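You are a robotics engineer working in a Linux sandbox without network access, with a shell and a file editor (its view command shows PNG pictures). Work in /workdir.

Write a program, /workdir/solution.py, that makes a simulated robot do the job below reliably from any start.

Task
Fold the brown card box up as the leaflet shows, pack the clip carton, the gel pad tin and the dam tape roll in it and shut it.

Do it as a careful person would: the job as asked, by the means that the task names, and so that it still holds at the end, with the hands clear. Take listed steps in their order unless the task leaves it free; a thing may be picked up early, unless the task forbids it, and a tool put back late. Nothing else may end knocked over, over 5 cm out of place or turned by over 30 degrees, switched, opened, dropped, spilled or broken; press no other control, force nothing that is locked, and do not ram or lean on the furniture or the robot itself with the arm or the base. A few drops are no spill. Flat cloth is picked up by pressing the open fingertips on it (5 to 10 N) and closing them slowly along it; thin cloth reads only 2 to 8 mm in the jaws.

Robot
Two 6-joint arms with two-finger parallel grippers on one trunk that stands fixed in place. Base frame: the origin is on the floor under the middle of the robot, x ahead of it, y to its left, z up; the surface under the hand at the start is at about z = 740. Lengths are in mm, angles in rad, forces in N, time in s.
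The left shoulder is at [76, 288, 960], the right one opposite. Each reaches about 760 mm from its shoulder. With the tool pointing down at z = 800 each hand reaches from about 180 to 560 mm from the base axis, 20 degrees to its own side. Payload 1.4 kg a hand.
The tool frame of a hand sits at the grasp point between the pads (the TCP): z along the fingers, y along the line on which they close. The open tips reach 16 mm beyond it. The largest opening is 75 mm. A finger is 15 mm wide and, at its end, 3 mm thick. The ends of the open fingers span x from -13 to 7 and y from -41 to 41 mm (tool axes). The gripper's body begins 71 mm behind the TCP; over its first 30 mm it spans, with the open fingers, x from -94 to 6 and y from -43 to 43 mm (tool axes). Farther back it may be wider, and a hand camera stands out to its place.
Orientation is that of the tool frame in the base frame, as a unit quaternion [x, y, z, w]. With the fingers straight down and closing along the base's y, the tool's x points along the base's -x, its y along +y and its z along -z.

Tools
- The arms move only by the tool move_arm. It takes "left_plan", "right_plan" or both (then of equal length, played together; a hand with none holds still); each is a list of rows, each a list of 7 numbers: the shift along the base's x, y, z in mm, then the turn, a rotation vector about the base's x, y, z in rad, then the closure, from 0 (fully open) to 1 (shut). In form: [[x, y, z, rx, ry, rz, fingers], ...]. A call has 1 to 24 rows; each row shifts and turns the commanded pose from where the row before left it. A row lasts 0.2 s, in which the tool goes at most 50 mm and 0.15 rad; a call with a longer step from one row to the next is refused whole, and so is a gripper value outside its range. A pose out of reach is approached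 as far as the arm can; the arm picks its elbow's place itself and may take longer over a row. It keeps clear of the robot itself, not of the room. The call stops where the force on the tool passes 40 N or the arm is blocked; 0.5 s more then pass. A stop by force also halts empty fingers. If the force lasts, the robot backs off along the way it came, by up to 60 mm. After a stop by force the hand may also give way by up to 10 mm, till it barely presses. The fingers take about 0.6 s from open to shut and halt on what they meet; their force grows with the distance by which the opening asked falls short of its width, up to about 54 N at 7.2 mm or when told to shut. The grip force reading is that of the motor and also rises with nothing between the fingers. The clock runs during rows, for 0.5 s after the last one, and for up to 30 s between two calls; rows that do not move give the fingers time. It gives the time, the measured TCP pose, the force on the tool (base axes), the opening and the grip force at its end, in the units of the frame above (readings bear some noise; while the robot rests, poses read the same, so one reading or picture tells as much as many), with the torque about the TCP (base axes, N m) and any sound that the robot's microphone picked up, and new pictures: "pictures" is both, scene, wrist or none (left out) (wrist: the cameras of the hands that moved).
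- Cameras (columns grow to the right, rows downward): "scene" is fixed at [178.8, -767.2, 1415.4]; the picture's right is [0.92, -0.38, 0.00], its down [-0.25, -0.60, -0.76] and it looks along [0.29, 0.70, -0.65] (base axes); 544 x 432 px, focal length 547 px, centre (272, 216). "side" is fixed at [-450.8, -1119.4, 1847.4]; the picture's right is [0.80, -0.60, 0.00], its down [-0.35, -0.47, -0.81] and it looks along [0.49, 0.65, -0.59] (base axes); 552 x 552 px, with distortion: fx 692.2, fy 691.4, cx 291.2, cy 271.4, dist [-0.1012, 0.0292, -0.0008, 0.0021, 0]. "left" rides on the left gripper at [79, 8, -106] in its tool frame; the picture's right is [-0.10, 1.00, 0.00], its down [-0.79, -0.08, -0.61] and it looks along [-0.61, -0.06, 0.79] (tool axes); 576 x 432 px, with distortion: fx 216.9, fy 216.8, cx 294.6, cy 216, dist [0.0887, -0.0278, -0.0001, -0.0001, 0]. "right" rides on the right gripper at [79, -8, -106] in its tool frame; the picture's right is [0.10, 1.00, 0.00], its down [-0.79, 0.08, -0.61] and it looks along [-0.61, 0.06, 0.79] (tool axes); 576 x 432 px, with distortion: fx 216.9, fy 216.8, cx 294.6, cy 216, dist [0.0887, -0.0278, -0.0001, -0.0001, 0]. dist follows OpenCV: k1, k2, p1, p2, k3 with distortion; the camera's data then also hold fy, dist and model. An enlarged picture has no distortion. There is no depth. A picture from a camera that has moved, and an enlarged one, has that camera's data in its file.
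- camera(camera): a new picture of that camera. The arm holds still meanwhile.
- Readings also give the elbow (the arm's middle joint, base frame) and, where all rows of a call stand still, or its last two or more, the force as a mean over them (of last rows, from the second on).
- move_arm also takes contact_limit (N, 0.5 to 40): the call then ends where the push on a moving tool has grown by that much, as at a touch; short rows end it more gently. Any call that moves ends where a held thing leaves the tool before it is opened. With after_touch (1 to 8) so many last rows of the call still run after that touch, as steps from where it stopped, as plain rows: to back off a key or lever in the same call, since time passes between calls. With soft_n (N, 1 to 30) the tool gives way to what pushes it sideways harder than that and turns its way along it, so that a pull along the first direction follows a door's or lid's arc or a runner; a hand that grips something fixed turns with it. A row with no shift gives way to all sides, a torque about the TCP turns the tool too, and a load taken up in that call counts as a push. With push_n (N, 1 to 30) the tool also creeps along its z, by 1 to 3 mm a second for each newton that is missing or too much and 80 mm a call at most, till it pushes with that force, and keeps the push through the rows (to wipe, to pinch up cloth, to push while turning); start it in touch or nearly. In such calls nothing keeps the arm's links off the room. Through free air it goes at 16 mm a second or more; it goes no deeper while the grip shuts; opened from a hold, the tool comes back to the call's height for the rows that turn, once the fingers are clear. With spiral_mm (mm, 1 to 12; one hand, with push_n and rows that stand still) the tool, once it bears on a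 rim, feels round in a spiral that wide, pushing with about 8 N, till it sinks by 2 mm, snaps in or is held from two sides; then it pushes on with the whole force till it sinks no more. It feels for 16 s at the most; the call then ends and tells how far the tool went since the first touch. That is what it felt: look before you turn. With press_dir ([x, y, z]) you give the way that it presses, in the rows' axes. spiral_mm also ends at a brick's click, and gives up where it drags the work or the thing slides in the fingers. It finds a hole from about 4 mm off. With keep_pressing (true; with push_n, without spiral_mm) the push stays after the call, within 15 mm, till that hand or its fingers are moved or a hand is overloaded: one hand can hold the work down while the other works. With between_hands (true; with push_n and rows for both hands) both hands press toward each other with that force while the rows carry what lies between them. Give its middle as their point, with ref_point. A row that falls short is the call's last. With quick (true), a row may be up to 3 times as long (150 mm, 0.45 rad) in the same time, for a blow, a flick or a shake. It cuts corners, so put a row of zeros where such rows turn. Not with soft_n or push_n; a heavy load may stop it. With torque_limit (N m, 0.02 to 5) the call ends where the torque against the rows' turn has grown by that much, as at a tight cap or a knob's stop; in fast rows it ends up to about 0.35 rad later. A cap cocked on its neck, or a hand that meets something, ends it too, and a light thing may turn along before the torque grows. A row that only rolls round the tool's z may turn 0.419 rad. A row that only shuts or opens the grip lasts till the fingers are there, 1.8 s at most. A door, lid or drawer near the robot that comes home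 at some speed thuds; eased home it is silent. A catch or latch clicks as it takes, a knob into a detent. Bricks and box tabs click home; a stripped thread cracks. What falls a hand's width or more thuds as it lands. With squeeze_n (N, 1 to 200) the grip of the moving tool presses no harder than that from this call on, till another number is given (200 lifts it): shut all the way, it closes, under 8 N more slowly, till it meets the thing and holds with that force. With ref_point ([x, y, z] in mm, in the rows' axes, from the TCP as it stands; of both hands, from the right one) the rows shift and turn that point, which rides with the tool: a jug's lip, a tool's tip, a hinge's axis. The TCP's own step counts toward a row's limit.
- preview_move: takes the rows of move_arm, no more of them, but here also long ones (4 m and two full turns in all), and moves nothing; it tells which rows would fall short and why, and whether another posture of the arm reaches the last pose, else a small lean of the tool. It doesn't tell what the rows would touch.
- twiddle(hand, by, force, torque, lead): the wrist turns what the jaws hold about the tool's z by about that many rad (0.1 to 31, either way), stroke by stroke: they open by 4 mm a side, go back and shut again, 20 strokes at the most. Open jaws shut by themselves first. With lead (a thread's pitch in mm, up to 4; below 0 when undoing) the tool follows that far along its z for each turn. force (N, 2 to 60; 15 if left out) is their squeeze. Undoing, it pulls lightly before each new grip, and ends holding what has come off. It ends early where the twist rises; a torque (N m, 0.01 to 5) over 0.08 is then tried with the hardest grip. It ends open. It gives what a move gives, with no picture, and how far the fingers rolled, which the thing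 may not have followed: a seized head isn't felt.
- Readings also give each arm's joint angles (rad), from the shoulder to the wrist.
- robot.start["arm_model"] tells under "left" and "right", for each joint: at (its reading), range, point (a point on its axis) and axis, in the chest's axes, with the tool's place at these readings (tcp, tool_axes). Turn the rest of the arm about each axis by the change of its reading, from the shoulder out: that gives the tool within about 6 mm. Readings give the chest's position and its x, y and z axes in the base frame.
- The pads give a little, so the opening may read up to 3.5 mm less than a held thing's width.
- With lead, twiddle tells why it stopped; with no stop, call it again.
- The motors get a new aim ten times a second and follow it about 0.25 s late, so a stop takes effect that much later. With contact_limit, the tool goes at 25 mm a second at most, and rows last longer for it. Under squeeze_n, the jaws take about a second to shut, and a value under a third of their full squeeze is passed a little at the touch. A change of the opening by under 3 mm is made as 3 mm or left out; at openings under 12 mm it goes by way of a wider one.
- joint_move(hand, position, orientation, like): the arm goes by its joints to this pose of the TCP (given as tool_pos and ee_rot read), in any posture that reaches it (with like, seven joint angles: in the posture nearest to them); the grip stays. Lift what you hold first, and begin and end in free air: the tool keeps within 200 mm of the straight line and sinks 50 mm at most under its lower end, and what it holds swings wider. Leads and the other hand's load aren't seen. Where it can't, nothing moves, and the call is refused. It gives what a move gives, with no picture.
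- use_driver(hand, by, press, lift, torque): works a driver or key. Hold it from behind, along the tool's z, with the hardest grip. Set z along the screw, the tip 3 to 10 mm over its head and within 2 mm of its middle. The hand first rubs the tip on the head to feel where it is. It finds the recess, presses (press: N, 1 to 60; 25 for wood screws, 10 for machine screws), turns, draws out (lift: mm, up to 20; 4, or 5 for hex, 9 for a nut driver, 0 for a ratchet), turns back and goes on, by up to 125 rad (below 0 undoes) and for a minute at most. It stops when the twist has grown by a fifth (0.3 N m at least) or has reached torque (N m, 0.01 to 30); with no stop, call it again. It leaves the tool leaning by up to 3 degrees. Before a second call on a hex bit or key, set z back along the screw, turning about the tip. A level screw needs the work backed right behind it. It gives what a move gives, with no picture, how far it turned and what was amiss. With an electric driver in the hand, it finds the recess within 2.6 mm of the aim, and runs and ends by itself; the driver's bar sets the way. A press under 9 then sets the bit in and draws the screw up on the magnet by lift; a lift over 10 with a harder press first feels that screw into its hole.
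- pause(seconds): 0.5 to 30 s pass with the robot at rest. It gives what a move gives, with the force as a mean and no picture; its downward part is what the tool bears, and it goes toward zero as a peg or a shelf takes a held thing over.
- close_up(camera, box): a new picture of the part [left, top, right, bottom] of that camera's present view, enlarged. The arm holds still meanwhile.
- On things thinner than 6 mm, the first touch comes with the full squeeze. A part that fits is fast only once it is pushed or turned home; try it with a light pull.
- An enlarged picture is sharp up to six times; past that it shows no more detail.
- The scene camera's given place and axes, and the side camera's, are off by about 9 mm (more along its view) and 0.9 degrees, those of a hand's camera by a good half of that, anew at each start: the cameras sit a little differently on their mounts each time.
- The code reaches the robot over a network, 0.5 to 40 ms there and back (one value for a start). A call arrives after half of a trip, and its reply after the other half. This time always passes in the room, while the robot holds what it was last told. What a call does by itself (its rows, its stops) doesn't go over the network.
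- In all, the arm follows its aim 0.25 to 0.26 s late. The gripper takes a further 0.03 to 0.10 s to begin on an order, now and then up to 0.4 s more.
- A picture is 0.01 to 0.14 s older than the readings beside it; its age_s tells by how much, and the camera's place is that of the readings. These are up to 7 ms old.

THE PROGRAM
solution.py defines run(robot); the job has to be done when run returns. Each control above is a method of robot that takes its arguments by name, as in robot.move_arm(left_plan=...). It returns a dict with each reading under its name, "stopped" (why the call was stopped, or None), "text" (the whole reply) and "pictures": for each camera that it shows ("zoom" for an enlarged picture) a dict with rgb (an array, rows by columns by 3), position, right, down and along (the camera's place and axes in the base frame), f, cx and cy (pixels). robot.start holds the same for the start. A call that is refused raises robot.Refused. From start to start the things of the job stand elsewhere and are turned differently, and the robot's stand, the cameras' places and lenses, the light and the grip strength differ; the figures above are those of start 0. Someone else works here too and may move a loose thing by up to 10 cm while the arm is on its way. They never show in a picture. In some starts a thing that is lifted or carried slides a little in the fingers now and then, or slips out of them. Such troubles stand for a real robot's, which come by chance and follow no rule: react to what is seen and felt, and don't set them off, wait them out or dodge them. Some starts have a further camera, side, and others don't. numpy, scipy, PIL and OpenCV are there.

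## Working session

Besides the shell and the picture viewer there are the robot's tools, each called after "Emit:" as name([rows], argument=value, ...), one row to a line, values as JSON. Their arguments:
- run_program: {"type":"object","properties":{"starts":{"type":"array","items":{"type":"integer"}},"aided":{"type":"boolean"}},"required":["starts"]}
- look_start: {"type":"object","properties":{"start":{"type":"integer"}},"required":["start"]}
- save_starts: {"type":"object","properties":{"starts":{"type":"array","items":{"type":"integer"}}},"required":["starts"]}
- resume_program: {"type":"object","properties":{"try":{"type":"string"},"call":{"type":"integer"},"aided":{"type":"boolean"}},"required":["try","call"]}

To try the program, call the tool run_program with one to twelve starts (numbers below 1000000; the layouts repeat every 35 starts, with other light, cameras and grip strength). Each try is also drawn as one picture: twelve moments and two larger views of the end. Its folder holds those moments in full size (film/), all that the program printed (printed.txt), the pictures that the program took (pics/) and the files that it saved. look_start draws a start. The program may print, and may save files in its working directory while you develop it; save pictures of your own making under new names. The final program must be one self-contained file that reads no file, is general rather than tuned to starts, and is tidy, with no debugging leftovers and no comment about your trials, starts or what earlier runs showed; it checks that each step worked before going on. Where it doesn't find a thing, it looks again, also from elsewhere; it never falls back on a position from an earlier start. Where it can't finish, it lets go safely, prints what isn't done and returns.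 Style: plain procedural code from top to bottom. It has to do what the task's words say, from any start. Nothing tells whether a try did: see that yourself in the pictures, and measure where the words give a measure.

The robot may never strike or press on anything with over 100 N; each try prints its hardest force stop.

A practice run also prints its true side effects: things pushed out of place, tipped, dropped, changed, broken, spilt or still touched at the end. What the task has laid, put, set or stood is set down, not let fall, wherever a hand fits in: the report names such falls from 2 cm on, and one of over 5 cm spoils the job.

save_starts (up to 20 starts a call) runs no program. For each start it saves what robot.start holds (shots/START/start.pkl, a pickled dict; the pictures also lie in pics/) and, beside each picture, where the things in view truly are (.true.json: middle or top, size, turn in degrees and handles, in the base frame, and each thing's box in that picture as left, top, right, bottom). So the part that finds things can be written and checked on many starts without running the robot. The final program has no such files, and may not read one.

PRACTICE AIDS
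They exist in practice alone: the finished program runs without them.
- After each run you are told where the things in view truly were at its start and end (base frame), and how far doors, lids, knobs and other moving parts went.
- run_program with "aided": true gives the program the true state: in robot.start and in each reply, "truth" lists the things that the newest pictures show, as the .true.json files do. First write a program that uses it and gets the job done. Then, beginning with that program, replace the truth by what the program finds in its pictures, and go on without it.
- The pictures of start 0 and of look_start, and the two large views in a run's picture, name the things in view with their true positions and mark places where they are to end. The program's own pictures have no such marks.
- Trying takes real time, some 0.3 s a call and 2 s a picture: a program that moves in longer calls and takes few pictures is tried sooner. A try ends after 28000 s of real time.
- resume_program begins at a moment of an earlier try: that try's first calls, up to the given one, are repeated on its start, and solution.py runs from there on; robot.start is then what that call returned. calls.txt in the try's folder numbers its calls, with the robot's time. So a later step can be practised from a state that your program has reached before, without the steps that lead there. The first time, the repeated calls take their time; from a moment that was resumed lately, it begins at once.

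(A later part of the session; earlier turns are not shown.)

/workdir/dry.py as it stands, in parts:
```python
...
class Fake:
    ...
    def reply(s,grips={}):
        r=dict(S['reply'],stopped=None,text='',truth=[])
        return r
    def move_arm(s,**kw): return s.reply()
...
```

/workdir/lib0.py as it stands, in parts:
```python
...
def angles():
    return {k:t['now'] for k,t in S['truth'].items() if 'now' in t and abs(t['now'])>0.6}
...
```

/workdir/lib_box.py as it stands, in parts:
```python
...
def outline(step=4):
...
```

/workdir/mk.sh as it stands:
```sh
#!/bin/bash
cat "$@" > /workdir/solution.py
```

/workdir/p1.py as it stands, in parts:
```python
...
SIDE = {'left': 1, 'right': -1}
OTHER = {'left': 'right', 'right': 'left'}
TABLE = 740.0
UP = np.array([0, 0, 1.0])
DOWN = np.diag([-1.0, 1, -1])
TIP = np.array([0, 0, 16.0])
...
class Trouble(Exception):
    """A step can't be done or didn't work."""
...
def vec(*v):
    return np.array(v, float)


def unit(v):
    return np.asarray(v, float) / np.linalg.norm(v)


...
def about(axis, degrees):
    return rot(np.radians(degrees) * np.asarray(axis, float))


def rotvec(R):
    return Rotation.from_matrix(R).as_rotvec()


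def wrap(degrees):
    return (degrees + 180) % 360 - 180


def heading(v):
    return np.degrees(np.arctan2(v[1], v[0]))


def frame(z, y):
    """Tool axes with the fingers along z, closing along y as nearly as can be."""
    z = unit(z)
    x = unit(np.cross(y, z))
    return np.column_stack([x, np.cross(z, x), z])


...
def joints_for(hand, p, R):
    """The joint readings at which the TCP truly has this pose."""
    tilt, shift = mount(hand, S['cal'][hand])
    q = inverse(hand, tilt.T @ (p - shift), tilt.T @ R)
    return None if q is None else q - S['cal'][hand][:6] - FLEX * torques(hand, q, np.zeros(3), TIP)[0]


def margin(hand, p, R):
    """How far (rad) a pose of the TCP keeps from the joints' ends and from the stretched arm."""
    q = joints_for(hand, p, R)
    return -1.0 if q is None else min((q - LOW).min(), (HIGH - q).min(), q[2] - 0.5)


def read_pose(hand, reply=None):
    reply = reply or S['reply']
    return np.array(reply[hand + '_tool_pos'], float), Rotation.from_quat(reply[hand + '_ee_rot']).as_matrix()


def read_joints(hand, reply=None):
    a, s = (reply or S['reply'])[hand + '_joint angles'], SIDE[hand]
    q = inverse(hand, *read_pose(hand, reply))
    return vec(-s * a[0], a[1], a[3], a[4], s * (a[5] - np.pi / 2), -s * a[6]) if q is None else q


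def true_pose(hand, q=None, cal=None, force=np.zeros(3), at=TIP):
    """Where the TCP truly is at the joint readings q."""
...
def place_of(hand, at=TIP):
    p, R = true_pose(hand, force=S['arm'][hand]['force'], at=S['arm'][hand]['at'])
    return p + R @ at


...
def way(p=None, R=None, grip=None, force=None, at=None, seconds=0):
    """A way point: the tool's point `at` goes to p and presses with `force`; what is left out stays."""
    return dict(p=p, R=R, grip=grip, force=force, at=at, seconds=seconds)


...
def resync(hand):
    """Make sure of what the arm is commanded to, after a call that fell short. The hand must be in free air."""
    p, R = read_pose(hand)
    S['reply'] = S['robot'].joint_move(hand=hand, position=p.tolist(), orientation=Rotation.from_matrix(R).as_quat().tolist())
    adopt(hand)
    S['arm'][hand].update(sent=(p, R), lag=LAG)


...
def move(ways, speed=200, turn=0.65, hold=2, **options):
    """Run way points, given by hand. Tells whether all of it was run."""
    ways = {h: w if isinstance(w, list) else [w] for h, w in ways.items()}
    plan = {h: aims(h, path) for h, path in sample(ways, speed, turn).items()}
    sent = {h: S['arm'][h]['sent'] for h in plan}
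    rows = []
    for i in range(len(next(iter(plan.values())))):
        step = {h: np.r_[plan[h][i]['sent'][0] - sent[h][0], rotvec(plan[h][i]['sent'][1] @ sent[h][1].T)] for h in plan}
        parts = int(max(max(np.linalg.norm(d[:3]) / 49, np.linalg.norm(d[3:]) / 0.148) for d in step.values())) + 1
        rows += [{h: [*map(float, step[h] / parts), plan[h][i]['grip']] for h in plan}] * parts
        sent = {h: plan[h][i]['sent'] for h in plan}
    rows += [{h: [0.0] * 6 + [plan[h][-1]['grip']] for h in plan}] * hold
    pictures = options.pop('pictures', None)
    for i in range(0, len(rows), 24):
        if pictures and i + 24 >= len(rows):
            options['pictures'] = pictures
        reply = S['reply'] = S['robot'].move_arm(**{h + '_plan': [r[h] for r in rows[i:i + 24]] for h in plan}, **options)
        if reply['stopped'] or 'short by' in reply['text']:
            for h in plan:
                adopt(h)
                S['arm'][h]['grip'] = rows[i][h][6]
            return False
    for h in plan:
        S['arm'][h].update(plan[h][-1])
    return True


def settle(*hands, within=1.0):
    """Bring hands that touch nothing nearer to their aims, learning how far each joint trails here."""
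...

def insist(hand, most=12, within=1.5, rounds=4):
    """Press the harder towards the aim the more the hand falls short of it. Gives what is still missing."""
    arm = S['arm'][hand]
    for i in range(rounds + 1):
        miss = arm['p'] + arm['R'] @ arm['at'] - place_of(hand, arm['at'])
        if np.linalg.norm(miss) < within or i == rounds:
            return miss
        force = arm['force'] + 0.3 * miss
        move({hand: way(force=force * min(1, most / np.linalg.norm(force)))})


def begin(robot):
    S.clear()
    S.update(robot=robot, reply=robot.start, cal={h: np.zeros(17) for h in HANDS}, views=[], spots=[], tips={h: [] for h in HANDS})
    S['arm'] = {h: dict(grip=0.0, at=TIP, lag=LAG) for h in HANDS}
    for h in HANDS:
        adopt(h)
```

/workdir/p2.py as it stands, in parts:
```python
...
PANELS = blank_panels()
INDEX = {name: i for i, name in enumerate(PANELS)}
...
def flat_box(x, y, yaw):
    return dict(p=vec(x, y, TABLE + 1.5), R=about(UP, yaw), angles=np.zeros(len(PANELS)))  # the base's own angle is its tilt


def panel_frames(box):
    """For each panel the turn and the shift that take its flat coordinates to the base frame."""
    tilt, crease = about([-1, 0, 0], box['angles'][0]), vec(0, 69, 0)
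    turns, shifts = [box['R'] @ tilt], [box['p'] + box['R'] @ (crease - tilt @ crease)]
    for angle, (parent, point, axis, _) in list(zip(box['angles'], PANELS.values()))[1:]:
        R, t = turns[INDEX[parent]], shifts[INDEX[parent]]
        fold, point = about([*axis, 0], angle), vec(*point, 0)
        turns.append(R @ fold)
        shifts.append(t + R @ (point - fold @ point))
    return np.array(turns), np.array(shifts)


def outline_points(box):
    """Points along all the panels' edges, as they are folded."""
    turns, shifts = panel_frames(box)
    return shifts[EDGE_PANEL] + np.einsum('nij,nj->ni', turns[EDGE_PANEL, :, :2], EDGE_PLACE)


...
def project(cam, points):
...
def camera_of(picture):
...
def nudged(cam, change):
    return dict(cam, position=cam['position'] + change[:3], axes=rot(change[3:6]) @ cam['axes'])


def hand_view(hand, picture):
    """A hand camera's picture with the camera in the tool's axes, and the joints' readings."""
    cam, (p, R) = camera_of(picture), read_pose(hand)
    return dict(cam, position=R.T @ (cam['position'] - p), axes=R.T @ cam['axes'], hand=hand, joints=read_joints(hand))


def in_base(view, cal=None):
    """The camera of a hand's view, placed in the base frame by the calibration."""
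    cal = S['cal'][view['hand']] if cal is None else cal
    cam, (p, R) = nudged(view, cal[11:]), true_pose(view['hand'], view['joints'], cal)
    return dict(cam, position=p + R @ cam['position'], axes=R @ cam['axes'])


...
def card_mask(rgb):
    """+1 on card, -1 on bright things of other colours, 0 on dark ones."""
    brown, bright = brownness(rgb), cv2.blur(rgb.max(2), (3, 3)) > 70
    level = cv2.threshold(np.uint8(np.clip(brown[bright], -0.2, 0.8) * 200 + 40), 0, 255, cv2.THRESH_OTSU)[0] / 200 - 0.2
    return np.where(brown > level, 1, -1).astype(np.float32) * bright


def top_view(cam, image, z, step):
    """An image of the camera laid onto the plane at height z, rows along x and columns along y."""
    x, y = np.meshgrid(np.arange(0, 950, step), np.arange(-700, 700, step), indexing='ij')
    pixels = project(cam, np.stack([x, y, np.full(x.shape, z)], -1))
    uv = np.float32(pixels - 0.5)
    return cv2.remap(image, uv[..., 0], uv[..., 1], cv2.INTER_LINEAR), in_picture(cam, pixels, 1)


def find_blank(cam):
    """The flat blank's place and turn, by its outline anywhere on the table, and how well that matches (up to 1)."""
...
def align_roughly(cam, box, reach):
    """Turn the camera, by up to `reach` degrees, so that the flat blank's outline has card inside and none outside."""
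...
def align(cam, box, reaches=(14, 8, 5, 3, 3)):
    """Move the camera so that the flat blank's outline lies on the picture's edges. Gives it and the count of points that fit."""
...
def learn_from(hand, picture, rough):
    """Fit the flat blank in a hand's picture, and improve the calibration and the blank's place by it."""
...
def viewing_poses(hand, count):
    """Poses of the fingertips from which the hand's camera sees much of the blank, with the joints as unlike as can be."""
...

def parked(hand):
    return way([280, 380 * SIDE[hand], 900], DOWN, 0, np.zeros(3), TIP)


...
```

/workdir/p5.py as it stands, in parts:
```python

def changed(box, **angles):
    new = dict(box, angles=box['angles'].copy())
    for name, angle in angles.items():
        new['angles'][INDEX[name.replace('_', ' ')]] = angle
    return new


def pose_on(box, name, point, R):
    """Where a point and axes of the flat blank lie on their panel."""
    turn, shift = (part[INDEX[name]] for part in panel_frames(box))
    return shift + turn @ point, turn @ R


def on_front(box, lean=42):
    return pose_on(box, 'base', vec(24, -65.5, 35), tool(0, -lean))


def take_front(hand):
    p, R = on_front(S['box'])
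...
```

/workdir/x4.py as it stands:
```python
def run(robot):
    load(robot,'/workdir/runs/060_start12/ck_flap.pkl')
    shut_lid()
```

View /workdir/pics/s.png

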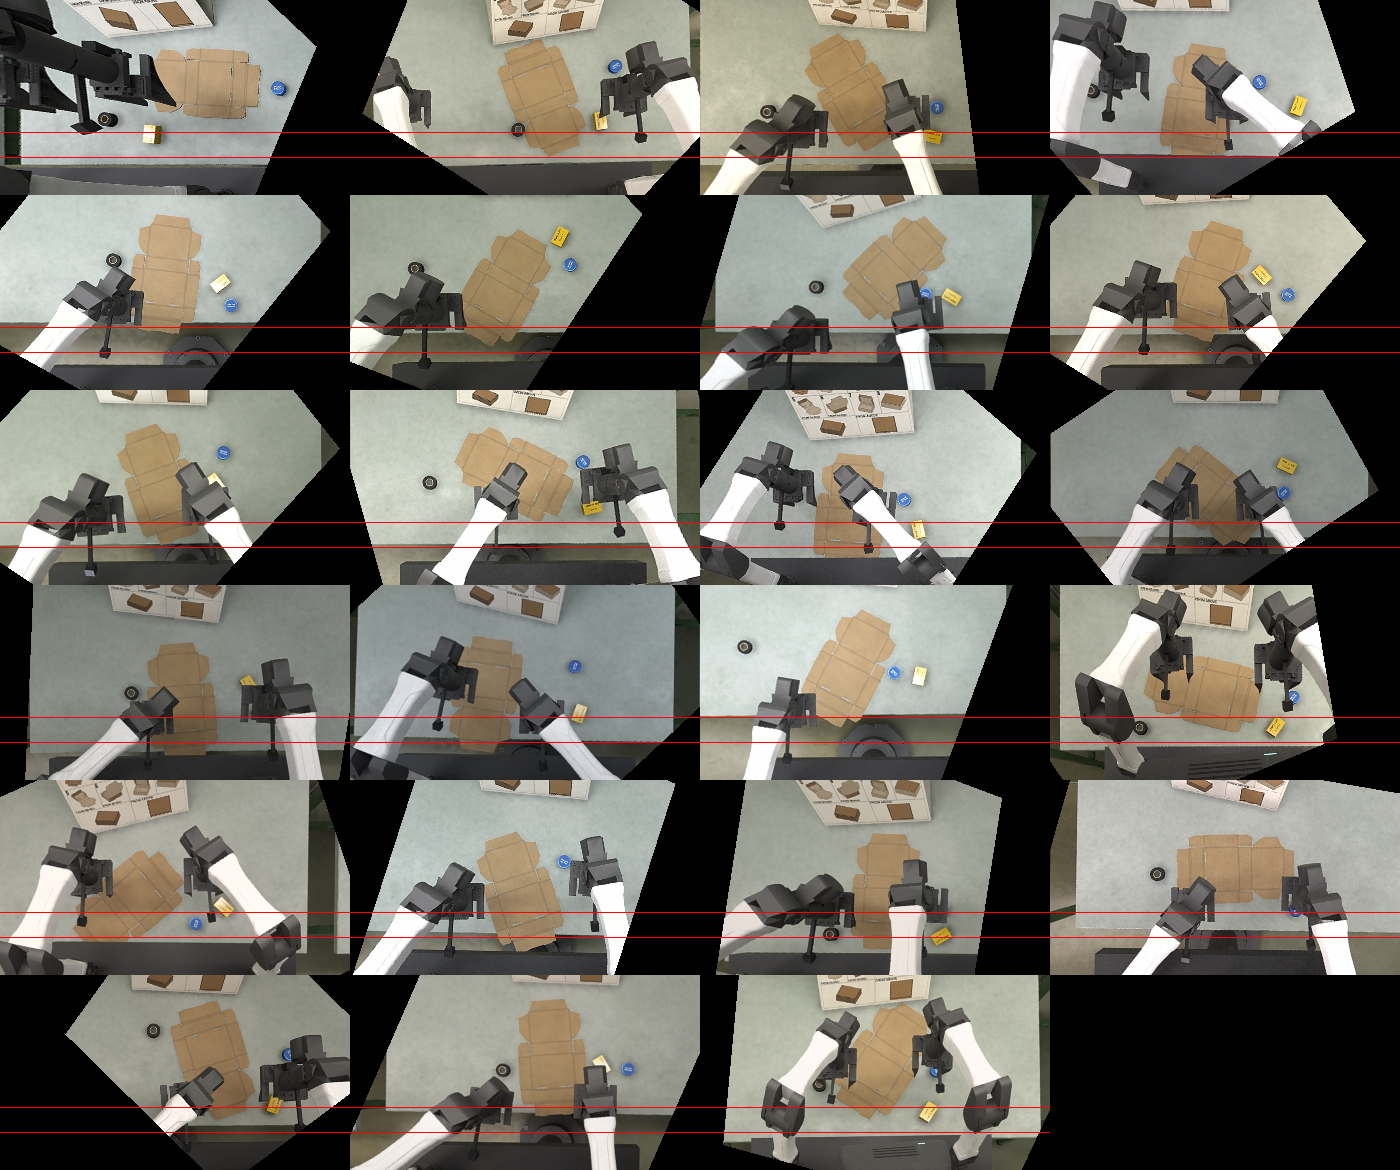

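```bash
cd /workdir; cat mk.sh; cp p1.py q1.py; cp p2.py q2.py
python - <<'E'
import re
s=open('q1.py').read()
s=s.replace('''    """Run way points, given by hand. Tells whether all of it was run."""''','''    """Run way points, given by hand."""''')
s=s.replace('''                S['arm'][h]['grip'] = rows[i][h][6]
            return False
    for h in plan:
        S['arm'][h].update(plan[h][-1])
    return True
''','''                S['arm'][h]['grip'] = rows[i][h][6]
            raise Trouble(f'a move was cut short ({reply["stopped"] or "out of reach"})')
    for h in plan:
        S['arm'][h].update(plan[h][-1])
''')
a=s.index('def insist('); b=s.index('def begin(')
s=s[:a]+s[b:]
s=s.replace("views=[], spots=[], tips={h: [] for h in HANDS})","views=[], spots=[], tips={h: [] for h in HANDS}, busy=set(), things={})")
open('q1.py','w').write(s)
s=open('q2.py').read()
s=s.replace('''def outline_points(box):''','''def changed(box, **angles):
    new = dict(box, angles=box['angles'].copy())
    for name, degrees in angles.items():
        new['angles'][INDEX[name.replace('_', ' ')]] = degrees
    return new


def angle(name):
    return S['box']['angles'][INDEX[name]]


def pose_on(box, name, point, R):
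    """Where a point and axes of the flat blank lie on their panel."""
    turn, shift = (part[INDEX[name]] for part in panel_frames(box))
    return shift + turn @ point, turn @ R


def outline_points(box):''')
s=s.replace("for angle, (parent, point, axis, _) in list(zip(box['angles'], PANELS.values()))[1:]:","for degrees, (parent, point, axis, _) in list(zip(box['angles'], PANELS.values()))[1:]:").replace("about([*axis, 0], angle), vec(*point, 0)","about([*axis, 0], degrees), vec(*point, 0)")
s=s[:s.index('def parked(')].rstrip()+'\n'
open('q2.py','w').write(s)
E
cat > q3.py <<'E'


# ---------------------------------------------------------------- room for the hands

BALLS = np.array([[0, 0, 5, 12], [-12, 0, -25, 22], [-30, 0, -52, 33], [-44, 0, -125, 64], [85, 0, -115, 22], [-44, 0, -175, 44]], float)


def balls(p, R):
    """The middles of balls that cover a hand with its TCP at p."""
    return p + BALLS[:, :3] @ R.T


def gap_between(a, b):
    return (np.linalg.norm(a[..., :, None, :] - b[..., None, :, :], axis=-1) - BALLS[:, 3:] - BALLS[:, 3]).min((-1, -2))


def ease(hand, p, R):
    """Above 0 where a pose of the TCP is in reach and clear of the robot's body, 1 where it is well so."""
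    return min(margin(hand, p, R) / 0.3, ((balls(p, R)[:, 0] - BALLS[:, 3]).min() - 150) / 40, 1.0)


def clearance(p, R, opening, points):
    """About how far the nearest of some points is from the fingers, the body and the camera of a hand."""
    x, y, z = ((points - p) @ R).T
    y, up = np.abs(y), 16 - z
    finger = np.max([x - 6, (-6 - 0.6 * up - x) * 0.86, -up, up - 87, opening / 2 - y, y - opening / 2 - 3 - 0.22 * up], 0)
    body = np.max([x - 8, -100 - x, y - 46, 78 - up, up - 220], 0)
    camera = np.max([x - 102, -x, y - 22, np.abs(up - 128) - 24], 0)
    return min(finger.min(), body.min(), camera.min())


def tool(bulge=0, out=0, across=0):
    """Tool axes: fingers down, their slanted edges towards the heading `bulge`, the wrist leant along the first and the second axis."""
    return about([0, 1, 0], out) @ about([-1, 0, 0], across) @ about(UP, bulge) @ DOWN


def closure(opening):
    return 1 - opening / 75


def between(hand, first, last, parts):
    """Poses of the fingertips on the straight line between two, turned as the joints can follow."""
    ends = [joints_for(hand, p - R @ TIP, R) for p, R in (first, last)]
    if ends[0] is None or ends[1] is None:
        raise Trouble(f'the {hand} hand does not reach {np.round(last[0])}')
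    return [(first[0] + (last[0] - first[0]) * u, true_pose(hand, ends[0] + (ends[1] - ends[0]) * u)[1]) for u in parts]


def travel(ways, **options):
    """Take hands to their first way points over the top of the box, then along the rest."""
    points, legs = outline_points(S['box']), {}
    for h, path in ways.items():
        first, *rest = path if isinstance(path, list) else [path]
        arm = S['arm'][h]
        here, there = arm['p'] + arm['R'] @ TIP, first['p'] + first['R'] @ (TIP - first['at'])
        aside = np.linalg.norm(points[:, None, :2] - np.linspace(here, there, 12)[:, :2], axis=2).min(1)
        top = max((points[:, 2] - np.maximum(aside - 90, 0)).max() + 35, TABLE + 80)
        here[2], there[2] = max(here[2], top), max(there[2], top)
        poses = between(h, (here, arm['R']), (there, first['R']), (0.25, 0.5, 0.75)) + [(there, first['R'])]
        legs[h] = [way(here, force=np.zeros(3), at=TIP), *(way(*pose, first['grip']) for pose in poses), first, *rest]
    move(legs, **options)


def parked(hand):
    return way([280, 380 * SIDE[hand], 900], DOWN, 0, np.zeros(3), TIP)


def lift_off(hand):
    move({hand: [way(force=np.zeros(3)), way(place_of(hand) + 90 * UP, at=TIP)]})


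def let_go(hand, opening=34, back=60):
    """Open the fingers and draw them back along themselves."""
    arm = S['arm'][hand]
    move({hand: [way(force=np.zeros(3)), way(grip=closure(opening), seconds=0.8), way(arm['p'] - back * arm['R'][:, 2], at=np.zeros(3))]},
         squeeze_n=200)
    S['busy'].discard(hand)


def back_off():
    """After a mishap: both hands let go, draw back, and get their commands in step again."""
    S['busy'].clear()
    for h in HANDS:
        p, R = read_pose(h)
        grip = closure(min(S['reply'][h + '_width'] + 24, 75))
        away = (UP - R[:, 2]) * np.clip((TABLE + 200 - p[2]) / 8, 0, 9)
        rows = [[0.0] * 6 + [grip]] * 5 + [[*map(float, away), 0.0, 0.0, 0.0, grip]] * 5
        S['reply'] = S['robot'].move_arm(**{h + '_plan': rows}, squeeze_n=200)
        S['arm'][h]['grip'] = grip
        resync(h)
E
cat > q4.py <<'E'


# ---------------------------------------------------------------- looking

def looking(hand):
    """The way point from which a hand's camera looks down aslant at the box, from the hand's own side."""
    s, middle = SIDE[hand], outline_points(S['box']).mean(0)
    return way([np.clip(middle[0] - 40, 330, 420), np.clip(middle[1], -80, 80) + 250 * s, 900], tool(80 * s, -10, 45 * s), 0, np.zeros(3), TIP)


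def enlarged(camera, cam, points):
    """A close-up of the part of a camera's view that holds these points."""
    pixels = project(cam, points)
    low, high = np.clip(pixels.min(0) - 12, 0, cam['size']), np.clip(pixels.max(0) + 12, 0, cam['size'])
    half = cam['size'] * np.clip(((high - low) / cam['size']).max(), 0.18, 1) / 2
    middle = np.clip((low + high) / 2, half, cam['size'] - half)
    return S['robot'].close_up(camera=camera, box=[int(v) for v in (*(middle - half), *(middle + half))])['pictures']['zoom']


def scene_camera(picture):
    return nudged(camera_of(picture), S['scene'])


def learn_scene(picture):
    """Find by how much the scene camera is off, from the flat blank's outline."""
    given, cam = camera_of(picture), scene_camera(picture)
    cam = align(align_roughly(cam, S['box'], 2.5), S['box'], (6, 4, 3, 2, 2))[0]
    close = camera_of(enlarged('scene', cam, outline_points(S['box'])))
    cam = align(dict(close, position=cam['position'], axes=cam['axes']), S['box'], (6, 4, 3, 3))[0]
    S['scene'] = np.r_[cam['position'] - given['position'], rotvec(cam['axes'] @ given['axes'].T)]


def calibrate():
    """Find the blank from afar, then learn from it where the fingers and all cameras truly are."""
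    S['lens'] = {h: dict(hand_view(h, S['robot'].start['pictures'][h]), rgb=None) for h in HANDS}
    S['scene'] = np.zeros(6)
    move({h: parked(h) for h in HANDS}, pictures='scene')
    scene = S['reply']['pictures']['scene']
    S['box'], match = find_blank(camera_of(scene))
    S['spots'].append(vec(*S['box']['p'][:2], heading(S['box']['R'][:, 0])))
    for h in HANDS:
        good = 0
        for p, R in viewing_poses(h, 10):
            travel({h: way(p, R, at=TIP)}, hold=3, pictures='wrist')
            good += learn_from(h, S['reply']['pictures'][h], 10 if good < 2 else 4)
            if good == 6:
                break
        travel({h: parked(h)})
    learn_scene(scene)
    S['edge'] = table_edge(scene_camera(scene))


def recheck_calibration():
    """Improve the calibration from the poses in which the hands will look, with the flat blank at its working place."""
    S['spots'].append(vec(*S['box']['p'][:2], heading(S['box']['R'][:, 0])))
    travel({h: looking(h) for h in HANDS}, hold=3, pictures='both')
    pictures = S['reply']['pictures']
    for h in HANDS:
        learn_from(h, pictures[h], 3)
    for h in HANDS:
        for p, R in viewing_poses(h, 2):
            travel({OTHER[h]: parked(OTHER[h]), h: way(p, R, 0, at=TIP)}, hold=3)
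            learn_from(h, S['robot'].camera(camera=h)['pictures'][h], 3)
    travel({h: parked(h) for h in HANDS}, pictures='scene')
    learn_scene(S['reply']['pictures']['scene'])


def take_views():
    """Pictures of the box from the scene camera and both hands: the whole views, and close-ups."""
    travel({h: way() if h in S['busy'] else looking(h) for h in HANDS if h not in S['busy']}, hold=3, pictures='both')
    pictures, points = S['reply']['pictures'], outline_points(S['box'])
    wide = {n: scene_camera(p) if n == 'scene' else in_base(hand_view(n, p)) for n, p in pictures.items() if n != 'side'}
    close = {n: enlarged(n, cam, points) for n, cam in wide.items()}
    return list(wide.values()), [scene_camera(p) if n == 'scene' else in_base(hand_view(n, p)) for n, p in close.items()]
E
cat > q5.py <<'E'


# ---------------------------------------------------------------- moving the box about

MIDDLE = vec(0, 56, 0)  # of the flat blank


def on_the_way(place, part):
    """The box so far along its way to a place (x, y, turn)."""
    box = S['box']
    first, last = box['p'] + box['R'] @ MIDDLE, vec(*place[:2], TABLE + 1.5) + about(UP, place[2]) @ MIDDLE
    R = about(UP, part * wrap(place[2] - heading(box['R'][:, 0]))) @ box['R']
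    return dict(box, p=first + (last - first) * part - R @ MIDDLE, R=R)


def lies_at(place, reach, turn):
    return np.linalg.norm(S['box']['p'][:2] - place[:2]) < reach and abs(wrap(heading(S['box']['R'][:, 0]) - place[2])) < turn


def slide_blank(place):
    """Draw the flat blank towards a place with a fingertip of each hand, as far as one hold allows."""
    def spot(point, part):
        box = on_the_way(place, part)
        return box['p'] + box['R'] @ point + 3 * UP

    points = [vec(u, v, 0) for v in (-140, -95, -40, 10, 50, 95, 150, 210) for u in (-60, 0, 60)] + [vec(u, v, 0) for u in (-112, 112) for v in (-40, 40)]
    for share in (1, 0.7, 0.5, 0.3):
        holds = {h: [] for h in HANDS}
        for h in HANDS:
            turns = [tool(b * SIDE[h], out, across * SIDE[h]) for b, out, across in ((0, -20, 25), (-50, -10, 20), (-60, 5, 15), (-40, -25, 35))]
            for point in points:
                path = [spot(point, part) for part in np.linspace(0, share, 4)]
                if min(p[0] for p in path) > S['edge'] + 15:
                    score, R = max(((min(ease(h, p - R @ TIP, R) for p in path), R) for R in turns), key=lambda pair: pair[0])
                    holds[h].append((score, point, R, np.array([balls(p - R @ TIP, R) for p in path])))
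        pairs = [(min(a[0], b[0], gap_between(a[3], b[3]).min() / 50, np.linalg.norm(a[1] - b[1]) / 200,
                      (a[3][:, 0, 1] - b[3][:, 0, 1]).min() / 60), a, b) for a in holds['left'] for b in holds['right']]
        score, *chosen = max(pairs, key=lambda pair: pair[0], default=(0,))
        if score > 0.5:
            break
    else:
        raise Trouble('the blank lies out of the reach of both hands')
    point = {h: hold[1] for h, hold in zip(HANDS, chosen)}
    travel({h: way(spot(point[h], 0) + 10 * UP, hold[2], 1, at=TIP) for h, hold in zip(HANDS, chosen)})
    move({h: [way(spot(point[h], 0)), way(force=-10 * UP)] for h in HANDS}, speed=40)
    pull = {h: 5 * unit(spot(point[h], share) - spot(point[h], 0.9 * share)) - 10 * UP for h in HANDS}
    move({h: [way(spot(point[h], part), force=pull[h]) for part in np.linspace(0, share, 9)[1:]] for h in HANDS}, speed=80)
    for _ in range(3):
        miss = {h: (spot(point[h], share) - place_of(h)) * [1, 1, 0] for h in HANDS}
        if max(map(np.linalg.norm, miss.values())) < 4:
            break
        move({h: way(force=S['arm'][h]['force'] + np.clip(0.3 * miss[h], -3, 3)) for h in HANDS})
    a, b = (place_of(h) for h in HANDS)
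    R = about(UP, heading(a - b) - heading(point['left'] - point['right']))
    S['box'] = dict(flat_box(*((a + b - R @ (point['left'] + point['right'])) / 2)[:2], heading(R[:, 0])), angles=S['box']['angles'])
    move({h: [way(force=np.zeros(3)), way(tip + 80 * UP)] for h, tip in zip(HANDS, (a, b))})


def shift_by_side(place):
    """Take the box by a side wall and slide it towards a place, as far as one hold allows."""
    box = S['box']
    edges = (outline_points(box) - box['p']) @ box['R']
    holds = [(vec(u, v, 30), tool(bulge, 0, lean)) for u, name in ((-87, 'left side'), (87, 'right side')) if angle(name) > 70
             for v in (-25, 0, 25) for bulge in (90, -90) for lean in range(-45, 46, 15)]
    holds = [(point, R) for point, R in holds if clearance(point, R, 34, edges[np.abs(edges[:, 0] - point[0]) > 9]) > 6]
    for share in (1, 0.7, 0.5, 0.3):
        boxes = [on_the_way(place, part) for part in np.linspace(0, share, 7)]
        checks = [(b['p'], b['R']) for b in boxes] + [(b['p'] + 110 * UP, b['R']) for b in (boxes[0], boxes[-1])]
        options = [(min(-3 * R[2, 2] - 1.5, *(ease(h, t + T @ point, T @ R) for t, T in checks)) - abs(point[1]) / 1000, h, point, R)
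                   for h in HANDS for point, R in holds]
        score, hand, point, R = max(options, key=lambda option: option[0], default=[0] * 4)
        if score > 0.5:
            break
    else:
        raise Trouble('the box is out of reach')
    (p, turn), *poses = [(b['p'] + b['R'] @ point, b['R'] @ R) for b in boxes]
    travel({OTHER[hand]: parked(OTHER[hand]), hand: [way(p - 60 * turn[:, 2], turn, closure(34), at=np.zeros(3)), way(p)]})
    grip_card(hand)
    move({hand: [way(*pose, force=-2.5 * UP) for pose in poses]}, speed=100, turn=0.5)
    S['box'] = boxes[-1]
    let_go(hand, 26)


def grip_card(hand, least=0.8):
    move({hand: way(grip=1)}, hold=4, squeeze_n=200)
    if not least < S['reply'][hand + '_width'] < least + 8:
        raise Trouble(f'the {hand} hand missed the card')


def on_front(box):
    return pose_on(box, 'base', vec(24, -65.5, 35), tool(0, -42))


def hold_front(place):
    """The right hand takes the tray by its front wall, sets it level, slides it to a place and holds it down there."""
    box = S['box']
    if 'right' not in S['busy']:
        p, R = on_front(box)
        travel({'right': way(p - 45 * R[:, 2], R, closure(44), at=np.zeros(3))})
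        settle('right', within=2)
        move({'right': way(p)}, speed=60)
        grip_card('right', 5)
        S['busy'].add('right')
    level = [changed(box, base=tilt) for tilt in np.linspace(angle('base'), 0, 5)[1:]] * int(angle('base') > 3)
    S['box'] = changed(on_the_way(place, 1), base=0)
    move({'right': [way(*on_front(b)) for b in level] + [way(force=-3 * UP), way(*on_front(S['box'])), way(force=-12 * UP)]}, speed=80, turn=0.5)


def shift_by_front(place):
    hold_front(place)
    let_go('right')


# ---------------------------------------------------------------- moves about a crease

def work_at(name):
    """Take a panel's crease as the origin of `local`. Gives the hand on that panel's side, then the other."""
    _, point, axis, _ = PANELS[name]
    along = S['box']['R'] @ [*axis, 0]
    out = np.cross(UP, along)
    along = along * np.sign(along[0])
    S['origin'], S['axes'] = S['box']['p'] + S['box']['R'] @ [*point, 0], np.column_stack([out, along, UP])
    return ('left', 'right') if out[1] > 0 else ('right', 'left')


def local(p=None, R=None, grip=None, force=None, at=None, seconds=0):
    """A way point in the crease's axes: out along the flat panel, along the crease away from the robot, and up."""
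    axes = S['axes']
    mirror = vec(1, np.sign(np.linalg.det(axes)), 1)
    return way(None if p is None else S['origin'] + axes @ p, None if R is None else axes @ R * mirror, grip,
               None if force is None else axes @ force, None if at is None else at * mirror, seconds)


def local_place(hand):
    return (place_of(hand, S['arm'][hand]['at']) - S['origin']) @ S['axes']


def polar(radius, degrees, along=0):
    return vec(radius * np.cos(np.radians(degrees)), along, radius * np.sin(np.radians(degrees)))


def pad_corner(R, opening):
    """In the tool's axes, the lowest point of the pad's end on the finger that lies inside the crease."""
    return vec(6 * np.clip(-R[2, 0] / 0.1, -1, 1), -np.sign(R[0, 1]) * opening / 2, 16)


def hold_down(hand, place):
    """Press the card onto the table with both fingertips."""
    travel({hand: local(place + 12 * UP, tool(0, -40), closure(20), at=TIP)})
    move({hand: [local(place + 4 * UP), local(force=-18 * UP)]}, speed=40)


def let_set():
    """Keep a crease bent for a while, so that it springs back less."""
    S['reply'] = S['robot'].pause(seconds=7)


# ---------------------------------------------------------------- folding

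def pry_up(name):
    """Raise a flat panel's edge: one fingertip bears just inside the crease, the other nips the edge and rolls over it."""
    hand = work_at(name)[0]
    width, along = (47.2, 0) if name == 'inner wall' else (49.5, 25)
    R, opening, spot = tool(90, 4, -18), width + 13, vec(-7.5, along, 1.5)
    travel({hand: local(spot + 7.5 * UP, R, closure(opening), at=pad_corner(R, opening))})
    settle(hand)
    move({hand: [local(spot), local(force=-20 * UP)]}, speed=30)
    move({hand: local(grip=1)}, hold=6, squeeze_n=12)
    move({hand: local(spot, tool(90, -38, -18), at=pad_corner(R, S['reply'][hand + '_width']))}, turn=0.4, hold=12)
    move({hand: local(spot, tool(90, -22, -18))}, turn=0.4)
    move({hand: local(spot, grip=closure(70), at=pad_corner(R, 70), force=-3 * UP, seconds=0.8)}, squeeze_n=200)
    S['box'] = changed(S['box'], **{name: 17})
    lift_off(hand)


def push_over(name):
    """Get a fingertip under a raised side wall and bend it far over, while the other hand holds the base down."""
    def pushing(degrees, force):
        radius = 49.5 * np.interp(degrees, [30, 110], [0.77, 0.68])
        return local(polar(radius, degrees - 7, 25), tool(90, np.interp(degrees, [50, 160], [50, 15])), force=polar(force, degrees + 90))

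    (hand, holder), top, force = work_at(name), 142, 2.5
    travel({hand: local([61.5, 25, 8], tool(90, 50), 1, at=TIP)})
    hold_down(holder, vec(-112, 25, 0))
    move({hand: [pushing(a, np.interp(a, [20, 60], [0, force])) for a in (17, 32, 47, 62)]}, speed=40)
    for aim in (80, 96, 112, 128, top, top, top):
        move({hand: pushing(aim, force + 0.3)}, speed=40)
        short = aim - 7 - heading(local_place(hand)[::2])
        force = np.clip(force + 0.15 * short, 1, 10)
        if aim == top and abs(short) < 3:
            break
    let_set()
    move({hand: [pushing(a, 0) for a in np.linspace(top, 70, 5)] + [local([60, 25, 90])]}, speed=60)
    S['box'] = changed(S['box'], **{name: 84})
    lift_off(holder)


def fold_ear(name):
    """Take an ear by its faces from above and turn it well past the right angle, while the other hand holds the blank down."""
    s, end = np.sign(PANELS[name][3][0])
    hand, holder = work_at('back wall' if end > 0 else 'front wall')
    box, now, top, options = S['box'], angle(name), 153, []

    def turned(degrees, R):
        return pose_on(changed(box, **{name: degrees}), name, vec(119 * s, 112 * end, 0), R)

    for face in (1, -1):
        for lean in (0, -12, 12, -24, 24):
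            for first in (0, 8, 16):
                R = about(UP, lean) @ frame([-s, 0, 0], [0, 0, face])
                poses = [turned(degrees, R) for degrees in np.linspace(now + first, top, 10)]
                score = min(ease(hand, p + lift * UP, turn) for p, turn in poses for lift in (0, 50))
                options.append((score - first / 100 - abs(lean) / 100, R, poses))
    _, R, ((p, turn), *poses) = max(options, key=lambda option: option[0])
    hold_down(holder, vec(-215, 0, 0))
    travel({hand: [way(p + 50 * UP, turn, closure(44), at=np.zeros(3)), way(p)]})
    settle(hand)
    grip_card(hand)
    move({hand: [way(*pose) for pose in poses]}, turn=0.6, hold=3)
    let_set()
    move({hand: [way(*turned(degrees, R)) for degrees in np.linspace(top, 94, 5)[1:]]}, turn=0.6)
    S['box'] = changed(box, **{name: 90})
    let_go(hand, 24, 50)
    lift_off(holder)


def roll_front(name):
    """Raise the front wall and roll the inner wall over the ears, while the other hand holds the box by a side wall."""
    def on_side(degrees):
        return pose_on(changed(S['box'], left_side=degrees), 'left side', vec(-112.5, 14, 0), about([0, -1, 0], 90) @ tool(-90, 0, 30))

    def fork(x, z, lean, opening, out, up):
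        R = tool(90, lean)
        return local([x, 0, z], R, closure(opening), vec(out, 0, up), vec(0, -np.sign(R[0, 1]) * opening / 2, 16))

    hand, holder = work_at('front wall')
    p, R = on_side(min(angle('left side'), 82))
    travel({hand: local([114, 0, 6], tool(90, 50), 1, at=TIP), holder: [way(p - 75 * R[:, 2], R, closure(36), at=np.zeros(3)), way(p)]})
    settle(holder)
    grip_card(holder)
    move({holder: way(force=-10 * UP)})
    move({hand: [local([94, 0, 6]), fork(85, 29, 50, 0, -1, 1), fork(72, 50, 50, 0, -1, 1), fork(46, 76, 50, 0, -1, 1), fork(12, 88, 45, 20, -2, 0)]}, speed=40)
    move({holder: way(*on_side(90.5))})
    move({hand: [fork(-20, 84, 35, 45, -2, -1), fork(-34, 72, 22, 60, -2, -2), fork(-39, 55, 10, 60, 0, -3), fork(-37, 38, 3, 56, 1, -3),
                 fork(-30, 24, 0, 42, 2, -3)]}, speed=30)
    move({hand: [local([-8, 0, 12], tool(90), closure(36), vec(1, 0, -4), TIP), local([-6, 0, 8], grip=closure(26), force=vec(1, 0, -5))]}, speed=30)
    move({hand: local([-3.5, 0, 9], grip=1, force=-UP)}, hold=8)
    move({hand: way()}, hold=8, squeeze_n=8)
    move({hand: local([-3.5, 0, 2], force=-12 * UP)}, speed=10, hold=8)
    S['box'] = changed(S['box'], front_wall=90, wall_top=82, inner_wall=97, left_side=90, right_side=90, left_front_ear=90, right_front_ear=90)
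    let_go(hand, 30, 90)
    let_go(holder, 30, 80)


def press_tabs(name):
    """Press on the rolled wall's top until its tabs click into the base."""
    hand, heard = work_at('front wall')[0], ''
    travel({hand: local([-3.5, 0, 56], tool(160), 1, at=TIP)})
    settle(hand)
    move({hand: local([-3.5, 0, 50])}, speed=20)
    for force in (8, 15, 22, 26):
        move({hand: way(force=-force * UP)}, hold=4)
        heard += S['reply']['text']
        if 'click' in heard and force > 20:
            S['locked'], S['box'] = True, changed(S['box'], front_wall=90, wall_top=90, inner_wall=90)
            break
    lift_off(hand)


def raise_back(name):
    """Bend the back wall square to the base: the lid is held flat while the tray is rocked up onto the wall."""
    def pushing(degrees, force, radius=146):
        return local(polar(radius, 164 - degrees), tool(90, np.interp(degrees, [0, 90], [-58, -34])), 1, polar(-force, 170 - degrees), TIP)

    holder, hand = work_at(name)
    travel({holder: local([64, 0, 12], tool(180, 40), closure(20), at=TIP), hand: pushing(0, 0, 156)})
    move({holder: [local([64, 0, 4]), local(force=-18 * UP)]}, speed=40)
    move({hand: [pushing(0, 0), pushing(0, 4)]}, speed=30)
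    move({hand: [pushing(degrees, 5) for degrees in np.linspace(5, 92, 13)]}, speed=60)
    let_set()
    move({hand: [pushing(degrees, 3) for degrees in np.linspace(85, 48, 6)] + [pushing(46, 0, 180)]}, speed=60)
    S['box'] = changed(S['box'], base=38, back_wall=38)
    lift_off(holder)


def take_from_end(p, R, opening):
    """The left hand takes a part of the raised lid by its faces."""
    travel({'left': way(p - 45 * R[:, 2], R, closure(opening), at=np.zeros(3))})
    settle('left', within=2)
    move({'left': way(p)}, speed=60)
    grip_card('left')


def fold_wing(name):
    """Take a wing from the lid's end and turn it well past the right angle, while the tray is held."""
    box, s, top = S['box'], np.sign(PANELS[name][3][0][0]), 153
    point, R = vec(116 * s, 220, 0), about(UP, -10 * s) @ frame([0, -1, 0], [0, 0, -s])
    wall, lid, now = angle('back wall'), angle('lid'), angle(name)
    first = max(now, 25) if s < 0 else now

    def turned(degrees):
        part = np.clip((degrees - first) / 90, 0, 1)
        return pose_on(changed(box, back_wall=wall + 12 * part, lid=lid + 8 * part, **{name: degrees}), name, point, R)

    take_from_end(turned(now)[0], turned(first)[1], 56)
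    move({'left': [way(*turned(degrees)) for degrees in np.linspace(first, top, 12)]}, turn=0.6)
    let_set()
    S['box'] = changed(box, lid=lid + 4, **{name: 92})
    move({'left': [way(*turned(degrees)) for degrees in np.linspace(top, 94, 5)[1:]] + [way(*pose_on(S['box'], name, point, R))]}, turn=0.6)
    let_go('left', 30)


def fold_flap(name):
    """Take the flap and turn it over while the lid is lowered onto the table, which bears the strain."""
    box, top = S['box'], 112
    point, R = vec(0, 278, 0), about(UP, 30) @ frame([0, -1, 0], [0, 0, -1])
    wall, lid, now = angle('back wall'), angle('lid'), angle(name)

    def turned(part, flap):
        return pose_on(changed(box, base=wall * part, lid=lid + (15 - lid) * part, lid_flap=flap), name, point, R)

    take_from_end(*turned(0, now), 50)
    move({'left': [way(*turned(part, now + (top - now) * part)) for part in np.linspace(0, 1, 10)[1:]]}, speed=80, turn=0.5)
    let_set()
    move({'left': [way(*turned(part, top * (0.6 + 0.4 * part))) for part in np.linspace(1, 0, 7)[1:]]}, speed=80, turn=0.5)
    S['box'] = changed(box, lid_flap=0.6 * top)
    let_go('left', 30)


def behind_lid(wall, lid, force=None):
    """The way point of a hand with one fingertip on the lid and the other behind the back wall."""
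    tip = polar(49.3, wall) + polar(58, wall + lid) + polar(2, wall + lid - 90)
    across = tip - polar(36, wall) - polar(2.5, wall - 90)
    R, opening = tool(90, min(66, 180 - heading(across[::2]))), np.linalg.norm(across) * (wall > 60)
    return local(tip + [0, 66, 0], R, closure(opening), force, vec(0, np.sign(R[2, 1]) * opening / 2, 16))


def before_flap(lid, flap, off=0):
    return polar(49.3, 90) + polar(127.9, 90 + lid) + polar(24, 90 + lid + flap) + polar(2 + off, lid + flap, 54)


def shut_lid(name):
    """One hand bends the back wall and the lid over, while the other holds the box down and then tucks the flap in."""
    (behind, ahead), flap, force = work_at('back wall'), angle('lid flap'), 2.5
    travel({ahead: local([-100, 87, 58], tool(90, -50), 1, at=TIP), behind: dict(behind_lid(50, 0), p=local([170, 66, 55])['p'])})
    settle(ahead, behind)
    move({ahead: [local([-100, 87, 49]), local(force=-9 * UP)]}, speed=30)
    move({behind: [behind_lid(wall, lid, polar(push, wall + lid + 90)) for wall, lid, push in ((38, 0, 0), (55, 0, 0.3), (72, 2, 0.8), (90, 6, 1.5))]}, speed=60)
    for lid in (20, 34, 48, 59, 59, 59):
        aim = behind_lid(90, lid, polar(force, 190 + lid))
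        move({behind: aim}, speed=40)
        short = (aim['p'] - place_of(behind, aim['at'])) @ S['axes'] @ polar(1, 180 + lid)
        if lid == 59 and abs(short) < 1.5:
            break
        force = np.clip(force + 0.25 * short, 1, 7)
    move({behind: local(force=force * vec(-0.3, 0, -1))})
    move({ahead: [local(force=np.zeros(3)), local([-106, 87, 58]), local([-175, 87, 75]), local(before_flap(60, flap, 30), tool(90, -58)),
                  local(before_flap(60, flap, 8))]}, speed=80)
    pushes = [(degrees, (degrees - flap) / 12) for degrees in np.linspace(flap, 112, 4)]
    move({ahead: [local(before_flap(60, degrees), force=vec(push, 0, 0)) for degrees, push in pushes],
          behind: [local(force=vec(-0.7 * push - 0.3 * force, 0, -force)) for _, push in pushes]}, speed=30, hold=3)
    move({ahead: [local(before_flap(lid, 108)) for lid in (68, 76)], behind: [behind_lid(90, lid) for lid in (68, 76)]}, speed=20, hold=3)
    move({ahead: [local(force=np.zeros(3)), local([-170, 54, 75]), local([-150, 0, 115])], behind: local(force=vec(-1.5, 0, -4))}, speed=60)
    move({ahead: [local([-129, 0, 100], tool(90, -20)), local([-129, 0, 66])]})
    move({ahead: local([-129, 0, 50], force=-6 * UP), behind: behind_lid(90, 89, vec(-1, 0, -2))}, speed=20)
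    let_set()
    S['box'] = changed(S['box'], back_wall=90, lid=89, lid_flap=90, left_lid_wing=90, right_lid_wing=90)
    move({behind: [local(force=np.zeros(3)), local([-30, 66, 110])]})
    lift_off(ahead)
E
cat > q6.py <<'E'


# ---------------------------------------------------------------- carrying the things

SIZES = {'clip carton': (70, 45, 21), 'gel pad tin': (51, 51, 19), 'dam tape roll': (54, 54, 18)}
PACKED = {'clip carton': (46, 2), 'gel pad tin': (-8, 26), 'dam tape roll': (-45, -20)}  # places on the box's base
GRASP = 20  # the TCP's height over a held thing's underside


def is_round(name):
    return SIZES[name][0] == SIZES[name][1]


def thing_points(name, spot):
    """Points round the lower and the upper rim of a thing at a spot (x, y, z of its underside, turn)."""
    length, width, height = SIZES[name]
    ring = np.array([polar(1, degrees)[::2] for degrees in range(0, 360, 15)])
    if not is_round(name):
        ring /= np.abs(ring).max(1, keepdims=True)
    ring = ring * [length / 2, width / 2]
    return np.vstack([np.c_[ring, np.full(len(ring), z)] for z in (0, height)]) @ about(UP, spot[3]).T + spot[:3]


def obstacles(name):
    """Points on the raised parts of the box and on the other things."""
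    points = outline_points(S['box'])
    return np.vstack([points[points[:, 2] > TABLE + 8]] + [thing_points(n, spot) for n, spot in S['things'].items() if n != name])


def holds_at(hand, name, spot, lean, opening, points):
    """The turns of the hand that can hold a thing at a spot, each with a mark for its reach and its room."""
    turns = np.arange(-180, 180, 15) if is_round(name) else spot[3] + vec(0, 180)
    p, options = spot[:3] + GRASP * UP, []
    for turn in turns:
        R = about(UP, turn) @ tool(0, *lean)
        reach = min(ease(hand, p + lift * UP, R) for lift in (0, 80))
        options.append((min(reach, clearance(p, R, opening, points) / 6) + 0.1 * reach, R))
    return options


def plan_carry(name, goal):
    """The hand, and its axes at the start and at the goal, that suit best."""
    spot, points, options = S['things'][name], obstacles(name), []
    for hand in HANDS:
        for lean in [(out, across) for out in (0, -15, 15, -30, 30) for across in (0, -8, 8)]:
            first = max(holds_at(hand, name, spot, lean, SIZES[name][1] + 16, points), key=lambda option: option[0])
            last = max(holds_at(hand, name, goal, lean, SIZES[name][1] + 5, points), key=lambda option: option[0])
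            options.append((min(first[0], last[0]) - abs(lean[0]) / 100 - abs(lean[1]) / 25, hand, first[1], last[1]))
    return max(options, key=lambda option: option[0])


def route(hand, name, first, last):
    """Way points for a held thing between two poses of the TCP, as low over the table as the box and the other things allow."""
    points, options = obstacles(name), []
    far = points[:, 0].max() + 70
    for corners in ([], [(far, first[0][1]), (far, last[0][1])]):
        corners = np.array([first[0][:2], *corners, last[0][:2]])
        lengths = np.r_[0, np.cumsum(np.linalg.norm(np.diff(corners, axis=0), axis=1) + 1e-6)]
        parts = np.linspace(0, 1, int(lengths[-1] / 30) + 6)
        poses = []
        for part, (_, level) in zip(parts, between(hand, (first[0], first[1]), (last[0], last[1]), parts)):
            R = about(UP, heading(level[:, 1]) - heading(first[1][:, 1])) @ first[1]
            p = vec(*(np.interp(part * lengths[-1], lengths, corners[:, i]) for i in (0, 1)), TABLE + GRASP + 18)
            under = points[np.linalg.norm(points[:, :2] - p[:2], axis=1) < SIZES[name][0] / 2 + 25, 2]
            p[2] = max(p[2], under.max(initial=0) + GRASP + 12)
            while clearance(p, R, SIZES[name][1], points) < 12:
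                p[2] += 8
            poses.append((p, R))
        heights = [p[2] for p, _ in poses]
        poses = [(vec(*p[:2], max(heights[max(i - 1, 0):i + 2])), R) for i, (p, R) in enumerate(poses)]
        if all(ease(hand, *pose) > 0.1 for pose in poses) or not options:
            options.append((max(heights) + lengths[-1] / 20, [way(*pose) for pose in poses]))
    return min(options, key=lambda option: option[0])[1]


def carry(name, goal):
    """Pick a thing up and set it down at a spot."""
    width = SIZES[name][1]
    for _ in range(4):
        spot = S['things'][name]
        score, hand, first, last = plan_carry(name, goal)
        if score < -0.5:
            raise Trouble(f'no hand can carry the {name}')
        p = spot[:3] + GRASP * UP
        travel({OTHER[hand]: parked(OTHER[hand]), hand: way(p + 75 * UP, first, 0, at=np.zeros(3))}, hold=3)
        find_thing(name, hand)
        if np.linalg.norm(S['things'][name][:2] - spot[:2]) < 10:
            break
    else:
        raise Trouble(f'the {name} does not stay in its place')
    p, end = S['things'][name][:3] + GRASP * UP, goal[:3] + GRASP * UP
    if not is_round(name):
        first = about(UP, wrap(2 * (S['things'][name][3] - spot[3])) / 2) @ first
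    path = route(hand, name, (p, first), (end, last))
    move({hand: way(p + 30 * UP, first, closure(min(width + 18, 75)))})
    settle(hand, within=1.5)
    move({hand: way(p)}, speed=60)
    move({hand: way(grip=1)}, hold=6, squeeze_n=20)
    if not width - 6 < S['reply'][hand + '_width'] < width + 3:
        raise Trouble(f'the hand missed the {name}')
    move({hand: path + [way(end + 28 * UP, last)]}, speed=120)
    settle(hand)
    move({hand: [way(end), way(force=-1.5 * UP)]}, speed=40)
    S['things'][name] = goal
    move({hand: [way(force=np.zeros(3)), way(grip=closure(width + 6), seconds=0.8), way(seconds=0.6), way(end + 70 * UP)]}, speed=80, squeeze_n=200)


def in_the_way(spot, place):
    """Whether a thing at this spot would be where the box is worked on, or where it passes on its way to a place."""
    swept = np.vstack([outline_points(on_the_way(place, part))[::3] for part in np.linspace(0, 1, 12)])
    return -385 < spot[1] < 330 or np.linalg.norm(swept[:, :2] - spot[:2], axis=1).min() < 65


def set_aside(name, place):
    """Carry a thing to the nearest free spot beside the working room."""
    here = S['things'][name]
    spots = [vec(x, y, TABLE, 0) for x in np.arange(max(S['edge'] + 60, 300), 580, 35) for y in (-400, -440, -480, 350, 400, 450, 490)]
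    spots = [spot for spot in spots if not in_the_way(spot, place)
             and all(np.linalg.norm(spot[:2] - other[:2]) > 95 for n, other in S['things'].items() if n != name)]
    for spot in sorted(spots, key=lambda spot: np.linalg.norm(spot[:2] - here[:2]) + abs(spot[0] - 420))[:8]:
        if plan_carry(name, spot)[0] > 0:
            return carry(name, spot)
    raise Trouble(f'there is no free spot for the {name}')


def packed_spot(name):
    box = S['box']
    return vec(*(box['p'] + box['R'] @ [*PACKED[name], 1.5]), heading(box['R'][:, 1]))


def is_packed(name):
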